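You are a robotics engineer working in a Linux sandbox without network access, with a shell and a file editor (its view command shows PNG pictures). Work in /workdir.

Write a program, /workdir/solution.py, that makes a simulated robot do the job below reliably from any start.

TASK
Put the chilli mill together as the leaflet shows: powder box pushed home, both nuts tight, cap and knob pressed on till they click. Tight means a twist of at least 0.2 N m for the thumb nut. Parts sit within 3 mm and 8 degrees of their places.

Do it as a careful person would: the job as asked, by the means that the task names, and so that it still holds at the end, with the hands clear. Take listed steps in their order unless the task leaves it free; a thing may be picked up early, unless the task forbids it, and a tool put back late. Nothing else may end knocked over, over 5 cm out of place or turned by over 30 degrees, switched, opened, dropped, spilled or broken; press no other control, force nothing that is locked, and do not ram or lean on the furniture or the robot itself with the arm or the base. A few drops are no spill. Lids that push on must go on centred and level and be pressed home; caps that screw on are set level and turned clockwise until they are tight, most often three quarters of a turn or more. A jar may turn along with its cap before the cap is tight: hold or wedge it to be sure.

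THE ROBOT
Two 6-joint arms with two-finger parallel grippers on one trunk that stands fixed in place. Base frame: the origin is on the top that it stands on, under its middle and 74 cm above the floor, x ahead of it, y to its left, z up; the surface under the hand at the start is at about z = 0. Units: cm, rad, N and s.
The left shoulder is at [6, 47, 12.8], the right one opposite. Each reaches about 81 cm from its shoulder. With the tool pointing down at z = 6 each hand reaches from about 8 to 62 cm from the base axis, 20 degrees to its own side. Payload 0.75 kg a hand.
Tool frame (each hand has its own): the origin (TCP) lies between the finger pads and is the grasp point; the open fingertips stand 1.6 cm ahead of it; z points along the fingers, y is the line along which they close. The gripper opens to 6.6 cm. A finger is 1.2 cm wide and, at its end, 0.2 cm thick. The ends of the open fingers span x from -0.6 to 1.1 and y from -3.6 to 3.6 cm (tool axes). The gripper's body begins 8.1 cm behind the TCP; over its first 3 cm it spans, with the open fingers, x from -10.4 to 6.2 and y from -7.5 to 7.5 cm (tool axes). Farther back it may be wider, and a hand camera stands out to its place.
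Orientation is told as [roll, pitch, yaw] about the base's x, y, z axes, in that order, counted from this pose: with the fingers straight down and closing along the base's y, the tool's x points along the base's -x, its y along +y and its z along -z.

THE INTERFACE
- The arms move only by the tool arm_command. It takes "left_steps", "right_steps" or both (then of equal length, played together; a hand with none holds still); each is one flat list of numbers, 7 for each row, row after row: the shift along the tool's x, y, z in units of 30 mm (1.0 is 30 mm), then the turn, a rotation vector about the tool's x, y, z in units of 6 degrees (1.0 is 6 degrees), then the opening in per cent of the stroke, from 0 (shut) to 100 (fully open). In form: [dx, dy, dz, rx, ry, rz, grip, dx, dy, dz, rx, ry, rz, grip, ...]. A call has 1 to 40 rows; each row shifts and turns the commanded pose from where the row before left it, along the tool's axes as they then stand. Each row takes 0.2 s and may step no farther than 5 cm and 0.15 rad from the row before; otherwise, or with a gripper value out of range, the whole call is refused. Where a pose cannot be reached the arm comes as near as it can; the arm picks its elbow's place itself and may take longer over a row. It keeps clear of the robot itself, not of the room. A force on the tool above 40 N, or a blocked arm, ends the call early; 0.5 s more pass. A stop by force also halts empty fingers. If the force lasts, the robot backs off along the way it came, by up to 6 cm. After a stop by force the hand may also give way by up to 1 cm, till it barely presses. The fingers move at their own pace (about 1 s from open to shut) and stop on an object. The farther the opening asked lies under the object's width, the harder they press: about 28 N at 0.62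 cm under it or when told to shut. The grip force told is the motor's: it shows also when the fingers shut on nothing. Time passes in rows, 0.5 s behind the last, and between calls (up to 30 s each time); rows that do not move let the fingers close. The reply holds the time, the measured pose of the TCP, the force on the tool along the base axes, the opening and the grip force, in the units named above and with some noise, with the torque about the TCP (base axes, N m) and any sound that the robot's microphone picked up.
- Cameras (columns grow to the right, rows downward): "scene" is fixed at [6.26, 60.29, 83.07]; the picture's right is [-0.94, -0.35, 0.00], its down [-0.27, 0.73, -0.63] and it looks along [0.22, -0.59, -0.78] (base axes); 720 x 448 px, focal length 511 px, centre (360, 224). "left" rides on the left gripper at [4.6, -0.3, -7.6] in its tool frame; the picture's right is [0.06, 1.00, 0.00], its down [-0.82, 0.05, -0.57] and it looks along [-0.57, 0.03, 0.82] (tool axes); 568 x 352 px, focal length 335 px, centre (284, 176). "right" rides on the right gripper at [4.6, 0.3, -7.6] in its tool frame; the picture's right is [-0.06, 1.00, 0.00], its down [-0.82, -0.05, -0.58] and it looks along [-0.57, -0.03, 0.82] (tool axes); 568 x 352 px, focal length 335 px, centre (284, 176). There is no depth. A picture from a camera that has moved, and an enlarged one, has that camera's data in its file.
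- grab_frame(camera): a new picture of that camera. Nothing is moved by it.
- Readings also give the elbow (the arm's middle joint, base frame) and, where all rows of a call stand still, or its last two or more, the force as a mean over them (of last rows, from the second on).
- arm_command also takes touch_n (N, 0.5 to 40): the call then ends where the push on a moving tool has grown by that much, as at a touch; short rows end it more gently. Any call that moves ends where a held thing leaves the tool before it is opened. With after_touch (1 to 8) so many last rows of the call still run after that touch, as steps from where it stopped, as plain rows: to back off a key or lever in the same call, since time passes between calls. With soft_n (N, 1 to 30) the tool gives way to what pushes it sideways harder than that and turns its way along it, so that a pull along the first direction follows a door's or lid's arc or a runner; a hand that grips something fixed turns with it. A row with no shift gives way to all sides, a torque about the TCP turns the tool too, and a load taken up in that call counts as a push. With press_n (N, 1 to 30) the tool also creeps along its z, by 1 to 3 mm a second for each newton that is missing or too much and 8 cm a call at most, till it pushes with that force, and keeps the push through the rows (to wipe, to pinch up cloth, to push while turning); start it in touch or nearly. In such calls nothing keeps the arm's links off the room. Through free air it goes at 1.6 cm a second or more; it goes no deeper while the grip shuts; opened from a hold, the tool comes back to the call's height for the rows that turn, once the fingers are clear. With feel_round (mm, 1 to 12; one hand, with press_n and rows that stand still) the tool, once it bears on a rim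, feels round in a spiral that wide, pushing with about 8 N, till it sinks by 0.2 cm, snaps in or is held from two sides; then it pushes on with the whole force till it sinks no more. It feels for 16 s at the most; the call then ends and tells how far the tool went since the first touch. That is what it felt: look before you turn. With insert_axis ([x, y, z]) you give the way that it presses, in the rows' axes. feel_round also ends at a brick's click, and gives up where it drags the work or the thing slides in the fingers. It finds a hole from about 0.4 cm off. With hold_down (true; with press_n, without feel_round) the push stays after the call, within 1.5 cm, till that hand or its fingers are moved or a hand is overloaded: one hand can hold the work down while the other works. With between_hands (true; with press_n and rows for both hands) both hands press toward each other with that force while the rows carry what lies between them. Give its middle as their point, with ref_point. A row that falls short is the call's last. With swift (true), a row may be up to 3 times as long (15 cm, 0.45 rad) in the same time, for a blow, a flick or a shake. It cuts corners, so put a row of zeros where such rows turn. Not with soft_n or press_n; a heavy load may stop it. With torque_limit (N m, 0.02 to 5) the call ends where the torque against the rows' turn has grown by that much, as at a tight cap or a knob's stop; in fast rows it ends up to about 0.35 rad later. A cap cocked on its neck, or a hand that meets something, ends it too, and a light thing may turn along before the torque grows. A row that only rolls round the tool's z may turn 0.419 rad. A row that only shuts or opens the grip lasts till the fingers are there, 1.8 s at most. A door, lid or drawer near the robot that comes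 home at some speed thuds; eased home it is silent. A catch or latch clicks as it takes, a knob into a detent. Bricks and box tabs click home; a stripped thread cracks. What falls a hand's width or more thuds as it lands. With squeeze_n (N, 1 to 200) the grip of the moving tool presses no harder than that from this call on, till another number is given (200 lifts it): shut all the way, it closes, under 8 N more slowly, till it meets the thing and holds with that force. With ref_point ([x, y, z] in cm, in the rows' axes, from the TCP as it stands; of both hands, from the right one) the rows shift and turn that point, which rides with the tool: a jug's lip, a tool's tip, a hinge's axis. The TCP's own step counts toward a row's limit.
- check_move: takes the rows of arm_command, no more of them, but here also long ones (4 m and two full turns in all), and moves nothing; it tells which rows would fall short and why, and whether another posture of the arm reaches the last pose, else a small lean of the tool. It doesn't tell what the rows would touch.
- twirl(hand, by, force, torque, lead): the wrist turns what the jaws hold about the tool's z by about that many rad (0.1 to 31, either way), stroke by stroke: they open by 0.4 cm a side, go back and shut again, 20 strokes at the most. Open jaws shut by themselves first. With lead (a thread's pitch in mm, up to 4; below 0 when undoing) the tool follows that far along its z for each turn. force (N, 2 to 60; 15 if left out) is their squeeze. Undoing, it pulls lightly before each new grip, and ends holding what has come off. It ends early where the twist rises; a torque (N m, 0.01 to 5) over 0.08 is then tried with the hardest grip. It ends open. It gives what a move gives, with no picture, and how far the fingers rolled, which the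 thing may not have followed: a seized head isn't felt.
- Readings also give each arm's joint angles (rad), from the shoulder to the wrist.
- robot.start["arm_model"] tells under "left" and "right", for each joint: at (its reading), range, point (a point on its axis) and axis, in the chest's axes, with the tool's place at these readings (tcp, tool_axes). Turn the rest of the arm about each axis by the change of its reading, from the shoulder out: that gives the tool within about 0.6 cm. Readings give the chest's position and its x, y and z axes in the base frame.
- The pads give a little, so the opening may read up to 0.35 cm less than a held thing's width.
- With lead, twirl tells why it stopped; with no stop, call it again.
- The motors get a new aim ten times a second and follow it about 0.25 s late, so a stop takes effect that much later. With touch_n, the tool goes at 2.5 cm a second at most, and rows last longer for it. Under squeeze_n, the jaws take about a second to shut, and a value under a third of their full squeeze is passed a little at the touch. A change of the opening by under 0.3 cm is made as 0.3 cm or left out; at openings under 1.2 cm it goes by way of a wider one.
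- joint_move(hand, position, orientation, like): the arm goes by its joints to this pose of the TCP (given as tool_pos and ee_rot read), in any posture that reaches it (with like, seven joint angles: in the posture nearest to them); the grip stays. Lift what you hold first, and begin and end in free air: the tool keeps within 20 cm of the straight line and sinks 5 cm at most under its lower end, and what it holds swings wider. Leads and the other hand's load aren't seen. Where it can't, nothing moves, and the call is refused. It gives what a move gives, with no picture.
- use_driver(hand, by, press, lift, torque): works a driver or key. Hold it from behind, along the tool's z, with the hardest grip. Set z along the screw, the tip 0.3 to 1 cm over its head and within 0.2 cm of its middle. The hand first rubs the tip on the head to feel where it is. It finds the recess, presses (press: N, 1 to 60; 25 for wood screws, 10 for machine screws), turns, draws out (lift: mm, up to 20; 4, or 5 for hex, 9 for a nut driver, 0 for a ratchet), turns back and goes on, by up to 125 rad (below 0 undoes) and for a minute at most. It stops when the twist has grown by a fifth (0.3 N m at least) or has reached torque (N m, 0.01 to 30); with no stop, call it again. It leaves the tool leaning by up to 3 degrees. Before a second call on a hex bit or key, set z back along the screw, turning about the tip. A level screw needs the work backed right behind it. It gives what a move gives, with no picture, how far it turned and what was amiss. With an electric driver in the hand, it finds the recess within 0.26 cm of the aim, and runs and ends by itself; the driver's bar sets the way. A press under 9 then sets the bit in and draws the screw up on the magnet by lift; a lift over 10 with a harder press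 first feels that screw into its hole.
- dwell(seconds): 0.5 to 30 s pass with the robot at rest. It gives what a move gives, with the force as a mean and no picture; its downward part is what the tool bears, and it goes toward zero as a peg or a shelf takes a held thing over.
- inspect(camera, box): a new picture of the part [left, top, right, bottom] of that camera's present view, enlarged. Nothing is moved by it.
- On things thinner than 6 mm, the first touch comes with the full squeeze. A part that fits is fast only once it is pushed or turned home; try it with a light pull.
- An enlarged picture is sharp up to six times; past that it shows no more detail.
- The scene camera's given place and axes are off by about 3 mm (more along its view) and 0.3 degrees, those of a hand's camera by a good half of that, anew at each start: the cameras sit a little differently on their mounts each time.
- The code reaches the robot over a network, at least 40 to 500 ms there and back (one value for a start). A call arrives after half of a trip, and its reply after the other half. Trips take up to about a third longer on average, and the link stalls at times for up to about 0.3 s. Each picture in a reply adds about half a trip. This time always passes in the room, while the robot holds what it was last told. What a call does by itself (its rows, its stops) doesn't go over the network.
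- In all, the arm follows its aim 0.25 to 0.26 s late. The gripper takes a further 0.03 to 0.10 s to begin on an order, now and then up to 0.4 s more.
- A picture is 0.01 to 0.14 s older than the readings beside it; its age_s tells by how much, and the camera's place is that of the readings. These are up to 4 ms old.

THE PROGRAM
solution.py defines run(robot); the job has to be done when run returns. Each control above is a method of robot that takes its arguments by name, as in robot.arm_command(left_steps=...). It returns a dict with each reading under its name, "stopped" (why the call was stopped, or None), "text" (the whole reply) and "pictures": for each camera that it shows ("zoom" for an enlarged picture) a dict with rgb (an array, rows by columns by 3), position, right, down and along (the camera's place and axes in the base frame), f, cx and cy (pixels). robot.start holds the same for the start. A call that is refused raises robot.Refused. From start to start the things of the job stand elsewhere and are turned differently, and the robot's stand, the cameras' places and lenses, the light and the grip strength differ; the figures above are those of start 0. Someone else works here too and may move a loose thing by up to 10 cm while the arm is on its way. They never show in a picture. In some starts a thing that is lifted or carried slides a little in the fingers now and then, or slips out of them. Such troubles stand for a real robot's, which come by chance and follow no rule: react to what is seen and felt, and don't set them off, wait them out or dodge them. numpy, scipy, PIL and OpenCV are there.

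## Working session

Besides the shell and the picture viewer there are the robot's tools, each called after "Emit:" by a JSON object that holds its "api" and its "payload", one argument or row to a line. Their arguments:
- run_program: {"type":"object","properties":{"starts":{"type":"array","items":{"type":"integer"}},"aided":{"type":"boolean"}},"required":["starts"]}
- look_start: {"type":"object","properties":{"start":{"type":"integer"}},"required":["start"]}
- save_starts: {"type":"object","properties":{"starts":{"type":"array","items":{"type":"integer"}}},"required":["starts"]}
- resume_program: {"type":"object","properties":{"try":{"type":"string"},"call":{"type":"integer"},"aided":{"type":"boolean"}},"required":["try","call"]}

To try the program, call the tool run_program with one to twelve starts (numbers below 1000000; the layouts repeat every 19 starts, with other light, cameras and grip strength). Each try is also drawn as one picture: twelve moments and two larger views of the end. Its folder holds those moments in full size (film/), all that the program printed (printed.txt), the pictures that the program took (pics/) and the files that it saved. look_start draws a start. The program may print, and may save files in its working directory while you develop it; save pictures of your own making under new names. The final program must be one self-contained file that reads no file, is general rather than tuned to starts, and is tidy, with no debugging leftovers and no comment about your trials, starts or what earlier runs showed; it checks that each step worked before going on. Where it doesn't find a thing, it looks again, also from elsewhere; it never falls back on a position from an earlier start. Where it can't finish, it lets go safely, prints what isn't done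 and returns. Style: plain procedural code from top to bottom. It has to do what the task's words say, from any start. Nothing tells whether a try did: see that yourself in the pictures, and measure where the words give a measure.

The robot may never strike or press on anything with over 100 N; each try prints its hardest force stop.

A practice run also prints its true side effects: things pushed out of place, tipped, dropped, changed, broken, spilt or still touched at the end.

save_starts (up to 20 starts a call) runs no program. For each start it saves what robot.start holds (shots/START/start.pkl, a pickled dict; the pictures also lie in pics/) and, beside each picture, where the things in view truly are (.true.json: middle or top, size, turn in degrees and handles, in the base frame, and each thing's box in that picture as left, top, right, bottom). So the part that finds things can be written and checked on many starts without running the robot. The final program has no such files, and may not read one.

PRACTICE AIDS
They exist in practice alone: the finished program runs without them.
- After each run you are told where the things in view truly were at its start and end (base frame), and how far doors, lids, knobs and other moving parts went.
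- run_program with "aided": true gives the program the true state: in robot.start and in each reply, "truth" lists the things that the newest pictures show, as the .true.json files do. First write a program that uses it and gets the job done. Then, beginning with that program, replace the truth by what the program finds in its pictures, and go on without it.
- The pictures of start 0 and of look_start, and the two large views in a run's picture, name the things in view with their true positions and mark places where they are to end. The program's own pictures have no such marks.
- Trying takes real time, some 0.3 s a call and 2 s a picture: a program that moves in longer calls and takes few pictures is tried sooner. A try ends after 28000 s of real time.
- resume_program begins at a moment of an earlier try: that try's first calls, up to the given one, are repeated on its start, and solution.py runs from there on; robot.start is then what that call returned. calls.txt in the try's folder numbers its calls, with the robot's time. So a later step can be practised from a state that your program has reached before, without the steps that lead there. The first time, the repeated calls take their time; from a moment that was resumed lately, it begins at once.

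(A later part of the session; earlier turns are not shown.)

```bash
cd /workdir; cat src/30_vision.py
```

```text
# ---------------------------------------------------------------- fitting shapes to pictures

def make_view(picture, camera):
    """A picture prepared for fitting; `camera` is its true pose as far as it is known."""
    rgb = cv2.GaussianBlur(picture["rgb"].astype(np.float32), (0, 0), 0.8)
    log = np.log(rgb + 14.0)
    red, green, blue = log[..., 0], log[..., 1], log[..., 2]
    tones = np.dstack([(red + green + blue) / 3, 1.3 * (red - green), green - blue])
    grain = np.median(np.abs(tones[2:] - tones[:-2]).reshape(-1, 3), axis=0)
    return {"rgb": picture["rgb"], "tones": tones, "camera": camera, "f": picture["f"],
            "centre": np.array([picture["cx"], picture["cy"]]),
            "scale": (0.012 + 2.0 * grain).astype(np.float32),
            "covered": np.zeros(rgb.shape[:2], np.uint8), "maps": {}}


def project(view, points):
    seen = carry(inverse(view["camera"]), points)
    return view["centre"] + view["f"] * seen[..., :2] / np.maximum(seen[..., 2:], 0.5)


def rays(view, pixels):
    flat = (np.asarray(pixels, float) - view["centre"]) / view["f"]
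    return unit(np.concatenate([flat, np.ones(flat.shape[:-1] + (1,))], -1) @ view["camera"][:3, :3].T)


def on_level(view, pixels, height):
    eye, ray = view["camera"][:3, 3], rays(view, pixels)
    return eye + ray * (height - eye[2]) / np.minimum(ray[..., 2:], -0.02)


def sample(image, pixels):
    at = (pixels - 0.5).astype(np.float32)
    return cv2.remap(image, at[..., 0], at[..., 1], cv2.INTER_LINEAR, borderMode=cv2.BORDER_REPLICATE)


def in_sight(view, pixels, margin=3):
    height, width = view["covered"].shape
    inside = np.all((pixels > margin) & (pixels < [width - margin, height - margin]), axis=-1)
    at = np.clip(pixels, 0, [width - 1, height - 1]).astype(int)
    return inside & (view["covered"][at[..., 1], at[..., 0]] == 0)


def first_hit(solids, origin, directions):
    """For each ray from `origin`: how far it gets, and the index of the solid that stops it."""
    far = np.full(len(directions), np.inf)
    which = np.full(len(directions), -1)
    with np.errstate(all="ignore"):
        for index, solid in enumerate(solids):
            eye, ways = carry(inverse(solid["place"]), origin), directions @ solid["place"][:3, :3]
            if "corners" in solid:
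                a, b = (solid["corners"][0] - eye) / ways, (solid["corners"][1] - eye) / ways
                enter, leave = np.minimum(a, b).max(1), np.maximum(a, b).min(1)
                reach = np.where((leave > enter) & (enter > 0), enter, np.inf)
            elif len(solid["profile"]) > 1:
                (r0, z0), (r1, z1) = solid["profile"][:-1].T[:, :, None], solid["profile"][1:].T[:, :, None]
                t = (z0 - eye[2]) / ways[:, 2]
                radius = np.hypot(eye[0] + t * ways[:, 0], eye[1] + t * ways[:, 1])
                flat = (z0 == z1) & (t > 0) & (radius > np.minimum(r0, r1)) & (radius < np.maximum(r0, r1))
                reach = np.where(flat, t, np.inf).min(0)
                slope = (r1 - r0) / (z1 - z0)
                here, growth = r0 + slope * (eye[2] - z0), slope * ways[:, 2]
                a = ways[:, 0] ** 2 + ways[:, 1] ** 2 - growth ** 2
                b = ways[:, :2] @ eye[:2] - here * growth
                root = np.sqrt(b * b - a * (eye[:2] @ eye[:2] - here ** 2))
                for t in ((-b - root) / a, (-b + root) / a):
                    z = eye[2] + t * ways[:, 2]
                    wall = (t > 0) & (z > np.minimum(z0, z1)) & (z < np.maximum(z0, z1))
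                    reach = np.minimum(reach, np.where(wall, t, np.inf).min(0))
            else:
                continue
            which = np.where(reach < far, index, which)
            far = np.minimum(far, reach)
    return far, which


def edges_of(solid, eye, step):
    """Points on a solid's sharp edges and on its outline as seen from `eye`, with their tangents."""
    points, tangents = [np.zeros((0, 3))], [np.zeros((0, 3))]
    eye = carry(inverse(solid["place"]), eye)

    def line(a, b):
        count = max(1, int(round(np.linalg.norm(b - a) / step)))
        points.append(a + (np.arange(count)[:, None] + 0.5) / count * (b - a))
        tangents.append(np.tile(unit(b - a), (count, 1)))

    if "corners" in solid:
        corners = solid["corners"]
        for axis in range(3):
            for u, v in ((0, 0), (0, 1), (1, 0), (1, 1)):
                pick = np.roll([0, u, v], axis)
                a = corners[pick, [0, 1, 2]]
                b = a.copy()
                b[axis] = corners[1, axis]
                if solid["foot"] or axis == 2 or pick[2] == 1:
                    line(a, b)
    else:
        for radius, z in solid["profile"][solid["rims"]]:
            angles = np.linspace(0, 2 * np.pi, max(12, int(2 * np.pi * radius / step)), endpoint=False)
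            out = np.stack([np.cos(angles), np.sin(angles), 0 * angles], 1)
            points.append(radius * out + z * UP)
            tangents.append(np.cross(UP, out))
        distance, bearing = np.hypot(eye[0], eye[1]) + 1e-9, np.arctan2(eye[1], eye[0])
        curve = solid.get("curve", solid["profile"])
        low, high = curve[:-1], curve[1:]
        rise = np.maximum(high[:, 1] - low[:, 1], 1e-9)
        cosine = (low[:, 0] + (high[:, 0] - low[:, 0]) / rise * (eye[2] - low[:, 1])) / distance
        shown = (rise > 1e-6) & (np.abs(cosine) < 1)
        for side in (-1, 1):
            angles = bearing + side * np.arccos(cosine[shown])
            out = np.stack([np.cos(angles), np.sin(angles), 0 * angles], 1)
            ends = [end[shown, :1] * out + end[shown, 1:] * UP for end in (low, high)]
            if "curve" in solid:
                way = np.cumsum(np.linalg.norm(np.diff(ends[0], axis=0, prepend=ends[0][:1]), axis=1))
                spaced = np.unique(way // step, return_index=True)[1]
                points.append(ends[0][spaced])
                tangents.append(unit(np.cross(np.cross(np.cross(UP, out), ends[1] - ends[0]), ends[0] - eye))[spaced])
            else:
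                for a, b in zip(*ends):
                    line(a, b)
    return carry(solid["place"], np.vstack(points)), np.vstack(tangents) @ solid["place"][:3, :3].T


def surface(shape, pose):
    return carry(pose, np.vstack([edges_of(solid, eye, 0.6)[0] for solid in shape for eye in ((90, 0, 0), (0, 90, 0))]))


def visible_edges(view, shape, pose, others=(), gap=6.0, framed=True):
    """The shape's edge points that the view should show, some `gap` pixels apart."""
    eye = view["camera"][:3, 3]
    near = carry(inverse(pose), eye)
    points, tangents, weights = [], [], []
    for solid in shape:
        if solid["weight"] > 0:
            p, t = edges_of(solid, near, gap * np.linalg.norm(near - carry(solid["place"], solid["middle"])) / view["f"])
            points.append(p)
            tangents.append(t)
            weights.append(np.full(len(p), solid["weight"]))
    points, tangents, weights = carry(pose, np.vstack(points)), np.vstack(tangents) @ pose[:3, :3].T, np.concatenate(weights)
    pixels = project(view, points)
    along = project(view, points + 0.01 * tangents) - pixels
    distance = np.linalg.norm(points - eye, axis=1)
    weights = weights * np.clip(np.linalg.norm(along, axis=1) * distance / (0.01 * view["f"]), 0, 1)
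    keep = (in_sight(view, pixels) | (not framed)) & ((points - eye) @ view["camera"][:3, 2] > 2.0)
    points, pixels, distance, weights = points[keep], pixels[keep], distance[keep], weights[keep]
    normals = unit(along[keep])[:, ::-1] * [1, -1]
    sides = [rays(view, pixels + side * normals) for side in (-1.2, 1.2)]
    far, which = zip(*[first_hit(shape, near, way @ pose[:3, :3]) for way in sides])
    keep = np.maximum(*far) > distance - 0.15 - 5 * distance / view["f"]
    for other, place in others:
        for way in sides:
            keep &= first_hit(other, carry(inverse(place), eye), way @ place[:3, :3])[0] > distance - 0.3
    tints = np.array([solid["tint"] for solid in shape] + [STEEL], float)
    contrast = tints[which[1]] - tints[which[0]]
    weights = weights * np.where((which[0] == which[1]) & np.isclose(far[0], far[1], atol=0.5), 0.6, 1.0)
    return {"points": points[keep], "pixels": pixels[keep], "normals": normals[keep],
            "weights": weights[keep], "contrast": contrast[keep]}


def pixel_motion(view, points, origin):
    """How each point's pixel moves with a twist about `origin`."""
    axes = view["camera"][:3, :3]
    seen = (points - view["camera"][:3, 3]) @ axes
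    flat, scale = seen[:, :2] / seen[:, 2:], view["f"] / seen[:, 2]
    by_shift = (axes.T[None, :2] - flat[:, :, None] * axes[:, 2]) * scale[:, None, None]
    return np.concatenate([by_shift, np.cross((points - origin)[:, None], by_shift)], 2)


def edge_maps(view, blur):
    """Edge strength for eight directions, and each tone's slope, both widened by `blur` pixels."""
    if blur not in view["maps"]:
        shrink = max(1, blur // 2)
        tones = view["tones"] / view["scale"]
        tones = cv2.resize(tones, None, fx=1 / min(shrink, 2), fy=1 / min(shrink, 2), interpolation=cv2.INTER_AREA)
        gx, gy = cv2.Sobel(tones, -1, 1, 0, scale=0.25), cv2.Sobel(tones, -1, 0, 1, scale=0.25)
        xx, xy, yy = (gx * gx).sum(2), (gx * gy).sum(2), (gy * gy).sum(2)
        free = cv2.resize(view["covered"], xx.shape[::-1], interpolation=cv2.INTER_NEAREST) == 0
        size = (view["covered"].shape[1] // shrink, view["covered"].shape[0] // shrink)
        strength = []
        for angle in np.arange(8) * np.pi / 8:
            c, s = float(np.cos(angle)), float(np.sin(angle))
            power = np.maximum((c * c - 3 * s * s) * xx + 8 * c * s * xy + (s * s - 3 * c * c) * yy, 0)
            layer = cv2.resize(free * power / (power + 6), size, interpolation=cv2.INTER_AREA)
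            layer = cv2.GaussianBlur(layer, (0, 0), 0.6 * blur / shrink)
            strength.append((layer - cv2.GaussianBlur(layer, (0, 0), 2.5 * blur / shrink + 2)) * (0.8 + 0.4 * blur))
        soft = cv2.GaussianBlur(cv2.resize(view["tones"], size, interpolation=cv2.INTER_AREA), (0, 0), 0.7 * blur / shrink)
        slopes = [cv2.Sobel(soft, -1, dx, 1 - dx, scale=0.3 * blur / shrink) for dx in (1, 0)]
        view["maps"][blur] = (np.array(strength), slopes, shrink)
    return view["maps"][blur]


def match(view, edges, pixels, blur):
    """How well the edges fit the picture if they lie at `pixels` (one row per trial)."""
    strength, slopes, shrink = edge_maps(view, blur)
    column = np.clip((pixels[..., 0] / shrink).astype(int), 0, strength.shape[2] - 1)
    row = np.clip((pixels[..., 1] / shrink).astype(int), 0, strength.shape[1] - 1)
    normals = edges["normals"]
    direction = np.round(np.arctan2(normals[:, 1], normals[:, 0]) * 8 / np.pi).astype(int) % 8
    score = np.minimum(strength[direction, row, column], 1.0)
    for tone in range(3):
        told = np.flatnonzero(edges["contrast"][:, tone])
        at = row[:, told], column[:, told], tone
        step = slopes[0][at] * normals[told, 0] + slopes[1][at] * normals[told, 1]
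        score[:, told] += np.clip(step / edges["contrast"][told, tone], -0.5, 1.0)
    return np.where(in_sight(view, pixels), score, 0.15) @ edges["weights"] / (edges["weights"].sum() + 1e-9)


def search(views, shape, pose, doubt, others):
    """The best pose within the doubt, by drawing ever narrower clouds of trials."""
    random = np.random.default_rng(0)
    guess, cloud, precision = pose, doubt, np.linalg.inv(doubt)
    for stage in range(9):
        if stage % 3 == 0:
            shown = [(view, visible_edges(view, shape, pose, others(view), gap=9.0)) for view in views]
            shown = [(view, {key: value[::len(value) // 220 + 1] for key, value in edges.items()}, pose)
                     for view, edges in shown if len(edges["points"]) >= 8]
        twists = random.normal(size=(2500 if stage == 0 else 700, 6)) @ np.linalg.cholesky(cloud).T * 1.2
        away = twists + twist_between(guess, pose)
        score, widest = -0.006 * np.einsum("ni,ij,nj->n", away, precision, away), 0.0
        for view, edges, then in shown:
            points = carry(pose @ inverse(then), edges["points"])
            motion = pixel_motion(view, points, pose[:3, 3])
            sway = np.sqrt(np.einsum("nij,jk,nik->", motion, cloud, motion) / len(motion))
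            moved = pose[:3, 3] + twists[:, None, :3] + (points - pose[:3, 3]) @ turn(twists[:, 3:]).transpose(0, 2, 1)
            score += match(view, edges, project(view, moved), 8 if sway > 22 else 4 if sway > 7 else 2) / len(shown)
            widest = max(widest, sway)
        if widest < 1.2:
            break
        best = twists[np.argsort(-score)[:20]]
        share = np.linspace(2, 0.2, 20)[:, None] / 22
        mean = (share * best).sum(0)
        cloud = 0.9 * (best - mean).T @ (share * (best - mean)) + 0.08 * cloud
        pose = twisted(pose, mean)
    return pose


def snap(view, edges, reach):
    """For each edge point: how far along its normal the picture's edge lies, and how clear it is."""
    offsets = np.arange(-reach - 1.5, reach + 1.6, 0.5)
    normals = edges["normals"]
    lines = edges["pixels"][:, None] + offsets[:, None] * normals[:, None]
    across = normals[:, None, ::-1] * [1, -1]
    profile = sum(sample(view["tones"], lines + side * across) for side in (-2.0, 0.0, 2.0)) / 3
    step = (profile[:, 4:] - profile[:, :-4]) / view["scale"]
    size = np.linalg.norm(step, axis=2)
    offsets = offsets[2:-2]
    agrees = np.einsum("nkt,nt->nk", step, unit(edges["contrast"])) / (size + 1e-6)
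    clear = size ** 2 / (size ** 2 + 5.0) * np.where(agrees < -0.3, 0.3, 1.0)
    peak = (size[:, 1:-1] >= size[:, 2:]) & (size[:, 1:-1] > size[:, :-2])
    merit = peak * (clear * (1 + 0.1 * np.log1p(size)) * np.exp(-0.8 * (offsets / reach) ** 2))[:, 1:-1]
    each, best = np.arange(len(size)), merit.argmax(1) + 1
    a, b, c = size[each, best - 1], size[each, best], size[each, best + 1]
    return offsets[best] + 0.25 * (a - c) / np.minimum(a - 2 * b + c, -1e-6), clear[each, best] * (merit.max(1) > 0)


def fit(views, shape, guess, doubt, others=lambda view: ()):
    """Fit a shape's pose to the edges in the views; tells the pose, its doubt and the share of edges found."""
    pose = search(views, shape, guess, doubt, others)
    precision = np.linalg.inv(doubt)
    for reach in (5, 4, 3, 2, 2):
        rows, misses, clear, weights = [], [], [], []
        for view in views:
            edges = visible_edges(view, shape, pose, others(view))
            if len(edges["points"]):
                miss, seen = snap(view, edges, reach)
                rows.append(np.einsum("ni,nij->nj", edges["normals"], pixel_motion(view, edges["points"], pose[:3, 3])))
                misses.append(miss)
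                clear.append(seen)
                weights.append(edges["weights"])
        if sum(len(miss) for miss in misses) < 8:
            return {"pose": guess, "doubt": doubt, "share": 0.0, "count": 0}
        rows, misses, clear, weights = (np.concatenate(each) for each in (rows, misses, clear, weights))
        twist = np.zeros(6)
        for _ in range(4):
            trust = weights * clear / (1 + ((misses - rows @ twist) / (0.3 * reach)) ** 2) ** 2
            normal = rows.T @ (trust[:, None] * rows) + precision
            twist = np.linalg.solve(normal, rows.T @ (trust * misses) - precision @ twist_between(guess, pose))
        pose = twisted(pose, twist)
    found = weights * clear * (np.abs(misses - rows @ twist) < 1.0)
    return {"pose": pose, "doubt": np.linalg.inv(normal), "share": found.sum() / weights.sum(), "count": found.sum()}


def painted(view, paint):
    """The pixels whose tones, counted from the tray's, lie within the paint's bounds."""
    tones = view["tones"] - view["white"]
    return np.all((tones > paint[0]) & (tones < paint[1]), axis=2) & (view["covered"] == 0)


def scan(view, shape, paint, stance, yaws, allowed, count):
    """The likeliest poses of a shape, turned from its stance by one of the yaws, wherever it is allowed."""
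    outline = carry(stance, np.vstack([edges_of(solid, 30 * np.ones(3), 0.5)[0] for solid in shape]))
    middle, size = (outline.min(0) + outline.max(0)) / 2, np.ptp(outline[:, :2], axis=0).min()
    across = size * view["f"] / (view["camera"][2, 3] - middle[2])
    blur = 8 if across > 75 else 4 if across > 26 else 2
    height, width = view["covered"].shape
    pixels = np.mgrid[4:width:blur, 4:height:blur].reshape(2, -1).T
    share = cv2.blur(painted(view, paint).astype(np.float32), (int(across) + 1,) * 2)[pixels[:, 1], pixels[:, 0]]
    spots = on_level(view, pixels, middle[2])
    keep = allowed(spots) & (share > 0.3 * paint[2])
    spots, cells = spots[keep], (pixels[keep] // 120) @ [1, 10]
    trials = []
    for cell in np.unique(cells):
        here = spots[cells == cell]
        centre = np.median(here, axis=0)
        for yaw in yaws:
            pose = frame(centre, yaw=yaw) @ frame(-middle) @ stance
            edges = visible_edges(view, shape, pose, gap=blur + 2.0, framed=False)
            edges = {key: value[::len(edges["points"]) // 90 + 1] for key, value in edges.items()}
            score = match(view, edges, project(view, edges["points"] + (here - centre)[:, None]), blur)
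            trials += [(score[at], here[at], yaw, shifted(pose, here[at] - centre)) for at in np.argsort(-score)[:30]]
    best = []
    for trial in sorted(trials, key=lambda trial: -trial[0]):
        if len(best) < count and all(np.linalg.norm(trial[1] - kept[1]) > size / 2 or abs(wrap(trial[2] - kept[2])) > 0.6
                                     for kept in best):
            best.append(trial)
    return [trial[3] for trial in best]


def paint_share(view, shape, paint, pose):
    """How much of the shape's face in the view has its paint, as a share of what it should."""
    outline = visible_edges(view, shape, pose, framed=False)["pixels"]
    if not len(outline):
        return 0.0
    pixels = np.stack(np.meshgrid(*np.linspace(outline.min(0), outline.max(0), 32).T), -1).reshape(-1, 2)
    pixels = pixels[in_sight(view, pixels)]
    inside = first_hit(shape, carry(inverse(pose), view["camera"][:3, 3]), rays(view, pixels) @ pose[:3, :3])[1] >= 0
    column, row = pixels[inside].astype(int).T
    return min(1.0, (painted(view, paint)[row, column].sum() + 1) / (paint[2] * inside.sum() + 1))


def bare_round(view, middles):
    """For each place of a small thing, the share of the ground round it that is of one tone."""
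    ring = np.array([radius * heading(angle + radius) for radius in (1.4, 1.8, 2.2) for angle in np.arange(16) * np.pi / 8])
    pixels = project(view, middles[:, None] + ring)
    at = np.clip(pixels, 0, np.array(view["covered"].shape[::-1]) - 1).astype(int)
    tones = view["tones"][at[..., 1], at[..., 0]]
    alike = np.all(np.abs(tones - np.median(tones, axis=1, keepdims=True)) < (0.6, 0.06, 0.06), axis=2)
    return (alike & in_sight(view, pixels)).mean(1)


def likeness(view, shape, pose, others=()):
    edges = visible_edges(view, shape, pose, others, gap=3.0, framed=False)
    return match(view, edges, edges["pixels"][None], 2)[0] if len(edges["points"]) else 0.0
```

```bash
cd /workdir; cat src/40_arms.py src/50_calib.py
```

```text
# ---------------------------------------------------------------- the arms

HANDS = ("left", "right")
JOINTS = [0, 1, 3, 4, 5, 6]
STROKE = 6.6                                # widest opening of the fingers
FINGERTIP = 1.75                            # how far the fingertips stand ahead of the TCP
WRIST, REACH = 20.0, 59.7                   # from the wrist to the TCP; from the shoulder to the wrist, kept off straight
SAG = 1.3                                   # how far under its way a loaded hand may pass
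FINGERS_DOWN = np.diag([-1.0, 1.0, -1.0])
FRICTION = np.array([2.0, 17.0, 6.0, 3.5, 5.0, 2.5]) / 1000     # how far each joint trails its aim, in rad
FINE = np.array([0.7, 0, 0, 0, 0, 0])                           # how much of that a small correction allows for
RUBBING = np.array([0.8, 0, 0, 0.8, 0.8, 0.8])                  # and a rub, in which the arm keeps bearing down

state = {}


class Trouble(Exception):
    """A step did not work."""


def insist(worked, otherwise):
    if not worked:
        raise Trouble(otherwise)


def other(hand):
    return "left" if hand == "right" else "right"


def set_up(robot):
    state.clear()
    state.update(robot=robot, reading=robot.start, fitted={}, things={}, arms={}, touches={}, upset=set(), watcher=None,
                 clicks=0, pops=0)
    chest = np.array(robot.start["chest position"])
    for hand in HANDS:
        model = robot.start["arm_model"][hand]
        points = np.array(model["point"])[JOINTS] + chest
        state["arms"][hand] = {
            "zero": np.array(model["at"])[JOINTS], "range": np.array(model["range"])[JOINTS], "points": points,
            "axes": unit(np.array(model["axis"])[JOINTS]), "shoulder": points[1],
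            "tool": frame(np.array(model["tcp"]) + chest, square_up(np.array(model["tool_axes"]).T)),
            "lag": np.zeros(6), "opening": STROKE, "held": None,
            "white": np.zeros(3)}
    take_reading(robot.start)
    start_calibration()


def listen(reply):
    """Count the sounds of parts that click home or pop off."""
    heard = " ".join(line for line in reply["text"].split("\n") if line.startswith("heard"))
    state["clicks"] += "snap" in heard or "click" in heard
    state["pops"] += "pop" in heard
    return reply


def take_reading(reply):
    state["reading"] = listen(reply)
    for hand, arm in state["arms"].items():
        axes = Rotation.from_euler("xyz", reply[hand + "_ee_rot"]).as_matrix() @ FINGERS_DOWN
        arm["joints"] = solve(hand, frame(reply[hand + "_tool_pos"], axes), np.array(reply[hand + "_joint angles"])[JOINTS])
        arm["width"] = reply[hand + "_width"]
    return reply


def forward(hand, joints):
    """The tool's pose at these joint angles, and the twist that each joint gives it."""
    arm = state["arms"][hand]
    pose, axes, points = np.eye(4), [], []
    for axis, point, spin in zip(arm["axes"], arm["points"], turn(arm["axes"] * (joints - arm["zero"])[:, None])):
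        axes.append(pose[:3, :3] @ axis)
        points.append(carry(pose, point))
        pose = pose @ frame(point - spin @ point, spin)
    pose = pose @ arm["tool"]
    return pose, np.vstack([np.cross(axes, pose[:3, 3] - np.array(points)).T, np.transpose(axes)])


def solve(hand, goal, joints):
    """The joint angles near the given ones that bring the tool to the goal."""
    joints = np.array(joints, float)
    for _ in range(40):
        pose, motion = forward(hand, joints)
        miss = twist_between(pose, goal)
        if np.abs(miss).max() < 1e-4:
            break
        step = np.linalg.solve(motion.T @ motion + 1e-5 * np.eye(6), motion.T @ miss)
        joints += step * min(1.0, 0.35 / np.abs(step).max())
    return joints


def bearing_from(hand, point):
    away = np.asarray(point)[:2] - state["arms"][hand]["shoulder"][:2]
    return np.arctan2(away[1], away[0])


def stretch(hand, pose):
    return np.linalg.norm(carry(pose, (0, 0, -WRIST)) - state["arms"][hand]["shoulder"])


def posture(hand, goal):
    """The elbow-up joint angles for a pose, or None where it is out of comfortable reach."""
    arm = state["arms"][hand]
    if not 17 < stretch(hand, goal) < REACH:
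        return None
    seed = np.array([arm["axes"][0, 2] * bearing_from(hand, carry(goal, (0, 0, -WRIST))), 0.0, 1.6, 0.0, 1.4, 0.0])
    pose, motion = forward(hand, seed)
    seed[5] = turn_of(goal[:3, :3] @ pose[:3, :3].T) @ motion[3:, 5]
    joints = solve(hand, goal, seed)
    joints[5] = wrap(joints[5])
    inside = np.all((joints > arm["range"][:, 0] + 0.12) & (joints < arm["range"][:, 1] - 0.12))
    reached = np.abs(twist_between(forward(hand, joints)[0], goal)).max() < 0.01
    return joints if inside and reached and abs(joints[3]) < 1.5 and joints[4] > 0.25 else None


def hand_pose(point, yaw, lean=0.0):
    """A tool pose whose camera looks toward `yaw`, with the fingers leaning that way from straight down."""
    return frame(point, turn(yaw * UP) @ turn([0, -lean, 0]) @ FINGERS_DOWN)


def facing(pose):
    return np.arctan2(-pose[0, 1], pose[1, 1])


def tool(hand):
    """Where the tool truly is, as far as it is known."""
    return forward(hand, state["arms"][hand]["joints"] + joint_offsets(hand))[0]


def joints_for(hand, goal, near):
    """The joint readings at which the tool is truly at the goal."""
    offsets = joint_offsets(hand)
    return solve(hand, goal, near + offsets) - offsets


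def play(hand, path, opening=None, rest=0, allow=1.0, **options):
    """Take the arm through a list of joint readings, aiming past each by what friction holds back."""
    arm = state["arms"][hand]
    arm["opening"] = arm["opening"] if opening is None else opening
    grip = float(np.clip(100 * arm["opening"] / STROKE, 0, 100))
    began, lag = arm["joints"], arm["lag"]
    here, last, rows = forward(hand, began + lag)[0], began, []
    for joints in path:
        moving = np.abs(joints - last) > 0.0008
        lag = lag + moving * allow * (np.sign(joints - last) * FRICTION - lag)
        last = np.where(moving, joints, last)
        there = forward(hand, joints + lag)[0]
        shift, spin = np.split(twist_between(np.eye(4), inverse(here) @ there), 2)
        count = int(max(np.linalg.norm(shift) / 4.9, np.linalg.norm(spin) / 0.148)) + 1
        for index in range(count):
            part = turn(-spin * index / count) @ shift / count
            rows.append([*(part / 3), *(np.degrees(spin) / count / 6), grip])
        here = there
    rows += [[0, 0, 0, 0, 0, 0, grip]] * rest
    for first in range(0, len(rows), 40):
        steps = [float(value) for row in rows[first:first + 40] for value in row]
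        reply = take_reading(state["robot"].arm_command(**{hand + "_steps": steps}, **options))
        if reply["stopped"]:
            break
    if reply["stopped"] or "press_n" in options or "soft_n" in options:
        arm["lag"] = np.zeros(6)
    else:
        trailing = np.clip(last + lag - arm["joints"], -FRICTION, FRICTION)
        arm["lag"] = np.where(np.abs(arm["joints"] - began) > 0.03, lag, trailing)
    return reply


def ease(length, step):
    """Shares of a way that starts and ends gently, with no step much over `step`."""
    count = int(length / step) + 1
    if count < 3:
        return np.arange(1, count + 1) / count
    speeds = np.r_[0.4, 0.8, np.ones(count - 2), 0.7, 0.3]
    return np.cumsum(speeds) / speeds.sum()


def follow(hand, poses, **options):
    arm = state["arms"][hand]
    path = [arm["joints"]]
    for pose in poses:
        path.append(joints_for(hand, pose, path[-1]))
    return play(hand, np.clip(path[1:], arm["range"][:, 0] + 0.03, arm["range"][:, 1] - 0.03), **options)


def line(start, goal, step=2.5):
    twist = twist_between(start, goal)
    length = max(np.linalg.norm(twist[:3]), 28 * np.linalg.norm(twist[3:]))
    return [twisted(start, share * twist) for share in ease(length, step)]


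def slide(hand, goal, step=2.5, **options):
    """Move the tool straight to the goal."""
    return follow(hand, line(tool(hand), goal, step), **options)


def nudge(hand, poses, point, allow=FINE, give=0.015, **options):
    """Small, exact moves. The shoulder sticks when it turns back, so the tool tilts about `point` instead, up to `give`."""
    arm = state["arms"][hand]
    path = np.array([joints_for(hand, pose, arm["joints"]) for pose in poses])
    moves = path[:, 1] - arm["joints"][1]
    if np.any(np.sign(moves) * arm["lag"][1] < FRICTION[1] / 2):
        pose, motion = forward(hand, arm["joints"] + joint_offsets(hand))
        axis = heading(bearing_from(hand, pose[:3, 3]) + np.pi / 2)
        tilting = np.linalg.solve(motion, np.r_[np.cross(pose[:3, :3] @ point, axis), axis])
        if np.abs(moves).max() < give * abs(tilting[1]):
            path -= np.outer(moves, tilting / tilting[1])
        else:
            allow = 1.0
    return play(hand, path, allow=allow, **options)


def creep(hand, goal, point=(0, 0, 0), way=-UP, gaps=(1.0, 0.6, 0.3, 0.0), within=0.05, give=0.015, beyond=np.inf):
    """Close in on the goal along `way` in short steps, each of which takes out what a point of the tool lies aside.

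    The tool goes back only if it has come more than `beyond` past the goal, and gives up where it is held back.
    Tells how far it has ended short of the goal."""
    held_back = 0.0
    for step in range(len(gaps) + 4):
        now = tool(hand)
        miss = carry(goal, point) - carry(now, point)
        aside, spin = miss - (miss @ way) * way, twist_between(now, goal)[3:]
        if step >= len(gaps) and np.linalg.norm(aside) < within and -beyond < miss @ way < 0.12:
            break
        ahead = miss @ way if miss @ way < -beyond else max(miss @ way - gaps[min(step, len(gaps) - 1)], 0.0)
        spin = spin * np.clip(1 - 0.006 / (np.linalg.norm(spin) + 1e-9), 0, 1)
        axes = turn(spin) @ now[:3, :3]
        nudge(hand, [frame(carry(now, point) + aside + ahead * way - axes @ point, axes)], point, give=give)
        held_back += ahead - (carry(tool(hand), point) - carry(now, point)) @ way
        if held_back > 1.3:
            break
    return (carry(goal, point) - carry(tool(hand), point)) @ way


def travel(hand, goal, level, opening=None, step=3.6):
    """Rise to `level`, swing round the shoulder to above the goal, and come down on it."""
    arm = state["arms"][hand]
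    start, end = tool(hand), posture(hand, goal)
    if end is None:
        raise Trouble("the %s arm cannot reach where it has to go" % hand)
    begin = arm["joints"] + joint_offsets(hand)
    bearings = [bearing_from(hand, pose[:3, 3]) for pose in (start, goal)]
    radii = [np.linalg.norm((pose[:3, 3] - arm["shoulder"])[:2]) for pose in (start, goal)]
    heights = [max(level, pose[2, 3]) for pose in (start, goal)]
    way = np.hypot((bearings[1] - bearings[0]) * np.mean(radii), radii[1] - radii[0])
    spin = np.abs(end - begin)[3:].max() + abs(end[0] - begin[0])
    poses = []
    for share in np.linspace(0, 1, int(max(way / 2, spin / 0.08)) + 2):
        point = arm["shoulder"] + np.interp(share, [0, 1], radii) * heading(np.interp(share, [0, 1], bearings))
        point[2] = np.interp(share, [0, 1], heights)
        poses.append(within_reach(hand, frame(point, forward(hand, begin + share * (end - begin))[0][:3, :3])))
    poses = [start] + poses + [goal]
    twists = [twist_between(a, b) for a, b in zip(poses, poses[1:])]
    marks = np.r_[0, np.cumsum([max(np.linalg.norm(t[:3]), 28 * np.linalg.norm(t[3:])) + 1e-6 for t in twists])]
    path = []
    for mark in ease(marks[-1], step) * marks[-1]:
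        index = min(np.searchsorted(marks, mark), len(twists)) - 1
        path.append(twisted(poses[index], twists[index] * (mark - marks[index]) / (marks[index + 1] - marks[index])))
    reply = follow(hand, path, opening=opening)
    if reply["stopped"]:
        raise Trouble("the %s arm was stopped on its way: %s" % (hand, reply["stopped"]))


def set_fingers(hand, opening, **options):
    play(hand, [], opening=opening, rest=1, **options)
    return state["arms"][hand]["width"]


def roll(hand, angle, opening, **options):
    """Set the fingers, then turn the last joint alone; clockwise seen from behind the tool."""
    arm = state["arms"][hand]
    arm["opening"], grip, count = opening, 100 * opening / STROKE, int(abs(angle) / 0.4) + 1
    steps = [0, 0, 0, 0, 0, 0, grip] + [0, 0, 0, 0, 0, float(np.degrees(angle) / count / 6), grip] * count
    reply = take_reading(state["robot"].arm_command(**{hand + "_steps": steps}, **options))
    if reply["stopped"]:
        arm["lag"] = np.zeros(6)
    return reply


def within_reach(hand, pose):
    """The pose, leaned toward the shoulder about the fingertips as far as it has to be, and then drawn in."""
    outward, tips = heading(bearing_from(hand, pose[:3, 3])), carry(pose, FINGERTIP * UP)
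    lean = frame(tips, turn(0.01 * np.cross(outward, UP))) @ frame(-tips)
    for step in range(200):
        if stretch(hand, pose) < REACH - 0.3:
            break
        pose = lean @ pose if step < 20 else shifted(pose, -0.3 * outward)
    return pose


def relax(hand):
    """Give way to whatever pushes on the tool."""
    play(hand, [], rest=5, soft_n=1)


def draw(hand, shift, step):
    """Draw the hand that far off, going on where friction or the loss of a part has cut the way short."""
    goal = within_reach(hand, shifted(tool(hand), shift))
    for _ in range(3):
        stopped = slide(hand, goal, step)["stopped"]
        if np.linalg.norm(tool(hand)[:3, 3] - goal[:3, 3]) < 0.7 or stopped and "left the tool" not in stopped:
            break


def let_go(hand, opening, away):
    """Open the fingers without a jerk and draw the hand off; tells where it let go."""
    relax(hand)
    release = tool(hand)
    set_fingers(hand, opening)
    state["arms"][hand]["held"] = None
    draw(hand, away, 2.0)
    return release


# ---------------------------------------------------------------- calibration

# The readings are off by an offset in each joint and in each hand camera's mount. A Kalman filter learns these,
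# together with the mill's place (x, y, yaw), from every picture in which the mill is fitted.
SLOTS = {"left": 0, "right": 12, "mill": 24}


def start_calibration():
    arm = [0.02, 0.015, 0.015, 0.035, 0.035, 0.055] + [0.18] * 3 + [0.004] * 3
    state["mean"] = np.zeros(27)
    state["doubt"] = np.diag(np.array(arm * 2 + [10.0, 10.0, 1.0]) ** 2)


def joint_offsets(hand):
    return state["mean"][SLOTS[hand]:][:6]


def mill_place():
    x, y, yaw = state["mean"][SLOTS["mill"]:]
    return frame((x, y, 0), yaw=yaw)


def set_mill_place(pose, shift, angle):
    span = slice(SLOTS["mill"], None)
    state["mean"][span] = pose[0, 3], pose[1, 3], yaw_of(pose)
    state["doubt"][span, :] = state["doubt"][:, span] = 0
    state["doubt"][span, span] = np.diag([shift, shift, angle]) ** 2


def camera_in_tool(view):
    return twisted(view["mount"], state["mean"][SLOTS[view["hand"]] + 6:][:6])


def aim_view(view):
    """Set the view's camera by the present calibration; tells how it moves with the calibration's numbers."""
    hand = view["hand"]
    pose, motion = forward(hand, view["joints"] + joint_offsets(hand))
    view.update(tool=pose, camera=pose @ camera_in_tool(view))
    rows = np.zeros((6, len(state["mean"])))
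    rows[:, SLOTS[hand]:][:, :6] = lever(view["camera"][:3, 3] - pose[:3, 3]) @ motion
    rows[:, SLOTS[hand] + 6:][:, :6] = np.kron(np.eye(2), pose[:3, :3])
    return rows


def seeming_motion(view):
    """How the mill's seeming pose in the view depends on the calibration, and the doubt that is left beyond that."""
    reach = lever(mill_place()[:3, 3] - view["camera"][:3, 3])
    rows = -reach @ aim_view(view)
    rows[:, SLOTS["mill"]:] = np.eye(6)[:, [0, 1, 5]]
    return rows, reach @ spread(0.08, 0.004) @ reach.T


def learn(view, found):
    """Fold one fitted pose of the mill into the calibration, and tell that pose anew."""
    in_camera = inverse(view["camera"]) @ found["pose"]
    before = state["mean"].copy()
    for _ in range(3):
        rows, noise = seeming_motion(view)
        miss = twist_between(mill_place(), view["camera"] @ in_camera) + rows @ (state["mean"] - before)
        gain = state["doubt"] @ rows.T @ np.linalg.inv(rows @ state["doubt"] @ rows.T + noise + 2 * found["doubt"])
        state["mean"] = before + gain @ miss
    state["doubt"] = state["doubt"] - gain @ rows @ state["doubt"]
    state["doubt"] = (state["doubt"] + state["doubt"].T) / 2
    aim_view(view)
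    return view["camera"] @ in_camera


def look(hand, at=None, zoom=1.0):
    """A new view from a hand's camera, enlarged round the point `at` if asked."""
    if zoom > 1:
        whole = state["arms"][hand]["whole view"]
        whole["camera"] = tool(hand) @ camera_in_tool(whole)
        half = whole["centre"] / zoom
        middle = np.clip(project(whole, at), half, 2 * whole["centre"] - half)
        box = [float(value) for value in np.r_[middle - half, middle + half]]
        return hand_view(hand, listen(state["robot"].inspect(camera=hand, box=box))["pictures"]["zoom"])
    return hand_view(hand, listen(state["robot"].grab_frame(camera=hand))["pictures"][hand])


def hand_view(hand, picture):
    """A hand camera's picture prepared for fitting, with the fingers blanked out."""
    arm = state["arms"][hand]
    told = frame(picture["position"], square_up(np.stack([picture[key] for key in ("right", "down", "along")], 1)))
    view = make_view(picture, told)
    read = forward(hand, arm["joints"])[0]
    arm.setdefault("whole view", {"hand": hand, "mount": inverse(read) @ told, "f": view["f"], "centre": view["centre"]})
    mount = arm["whole view"]["mount"]

    # The picture's place is newer than the last reading, but differs from it by a steady shift that is learned here.
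    rows = np.hstack([read[:3, :3], np.eye(3)])
    arm["sums"] = arm.get("sums", 0) + rows.T @ np.c_[rows, told[:3, 3] - read[:3, 3]]
    place, shift = np.split(np.linalg.solve(arm["sums"][:, :6] + np.diag([0, 0, 0, 0.1, 0.1, 0.1]), arm["sums"][:, 6]), 2)
    arm["joints"] = solve(hand, shifted(told, -shift) @ inverse(frame(place, mount[:3, :3])), arm["joints"])

    view.update(hand=hand, mount=mount, joints=arm["joints"], white=arm["white"])
    aim_view(view)
    for side in (-1, 1):
        edge = side * (arm["width"] / 2 - 0.15)
        outline = [(1.15, edge, 1.55), (-0.25, edge, 1.5), (-1.6, edge, -4.8), (-1.6, edge + 12 * side, -4.8),
                   (-0.5, edge + 12 * side, 0.4)]
        cv2.fillPoly(view["covered"], [project(view, carry(view["tool"], outline)).round().astype(np.int32)], 1)
    return view
```

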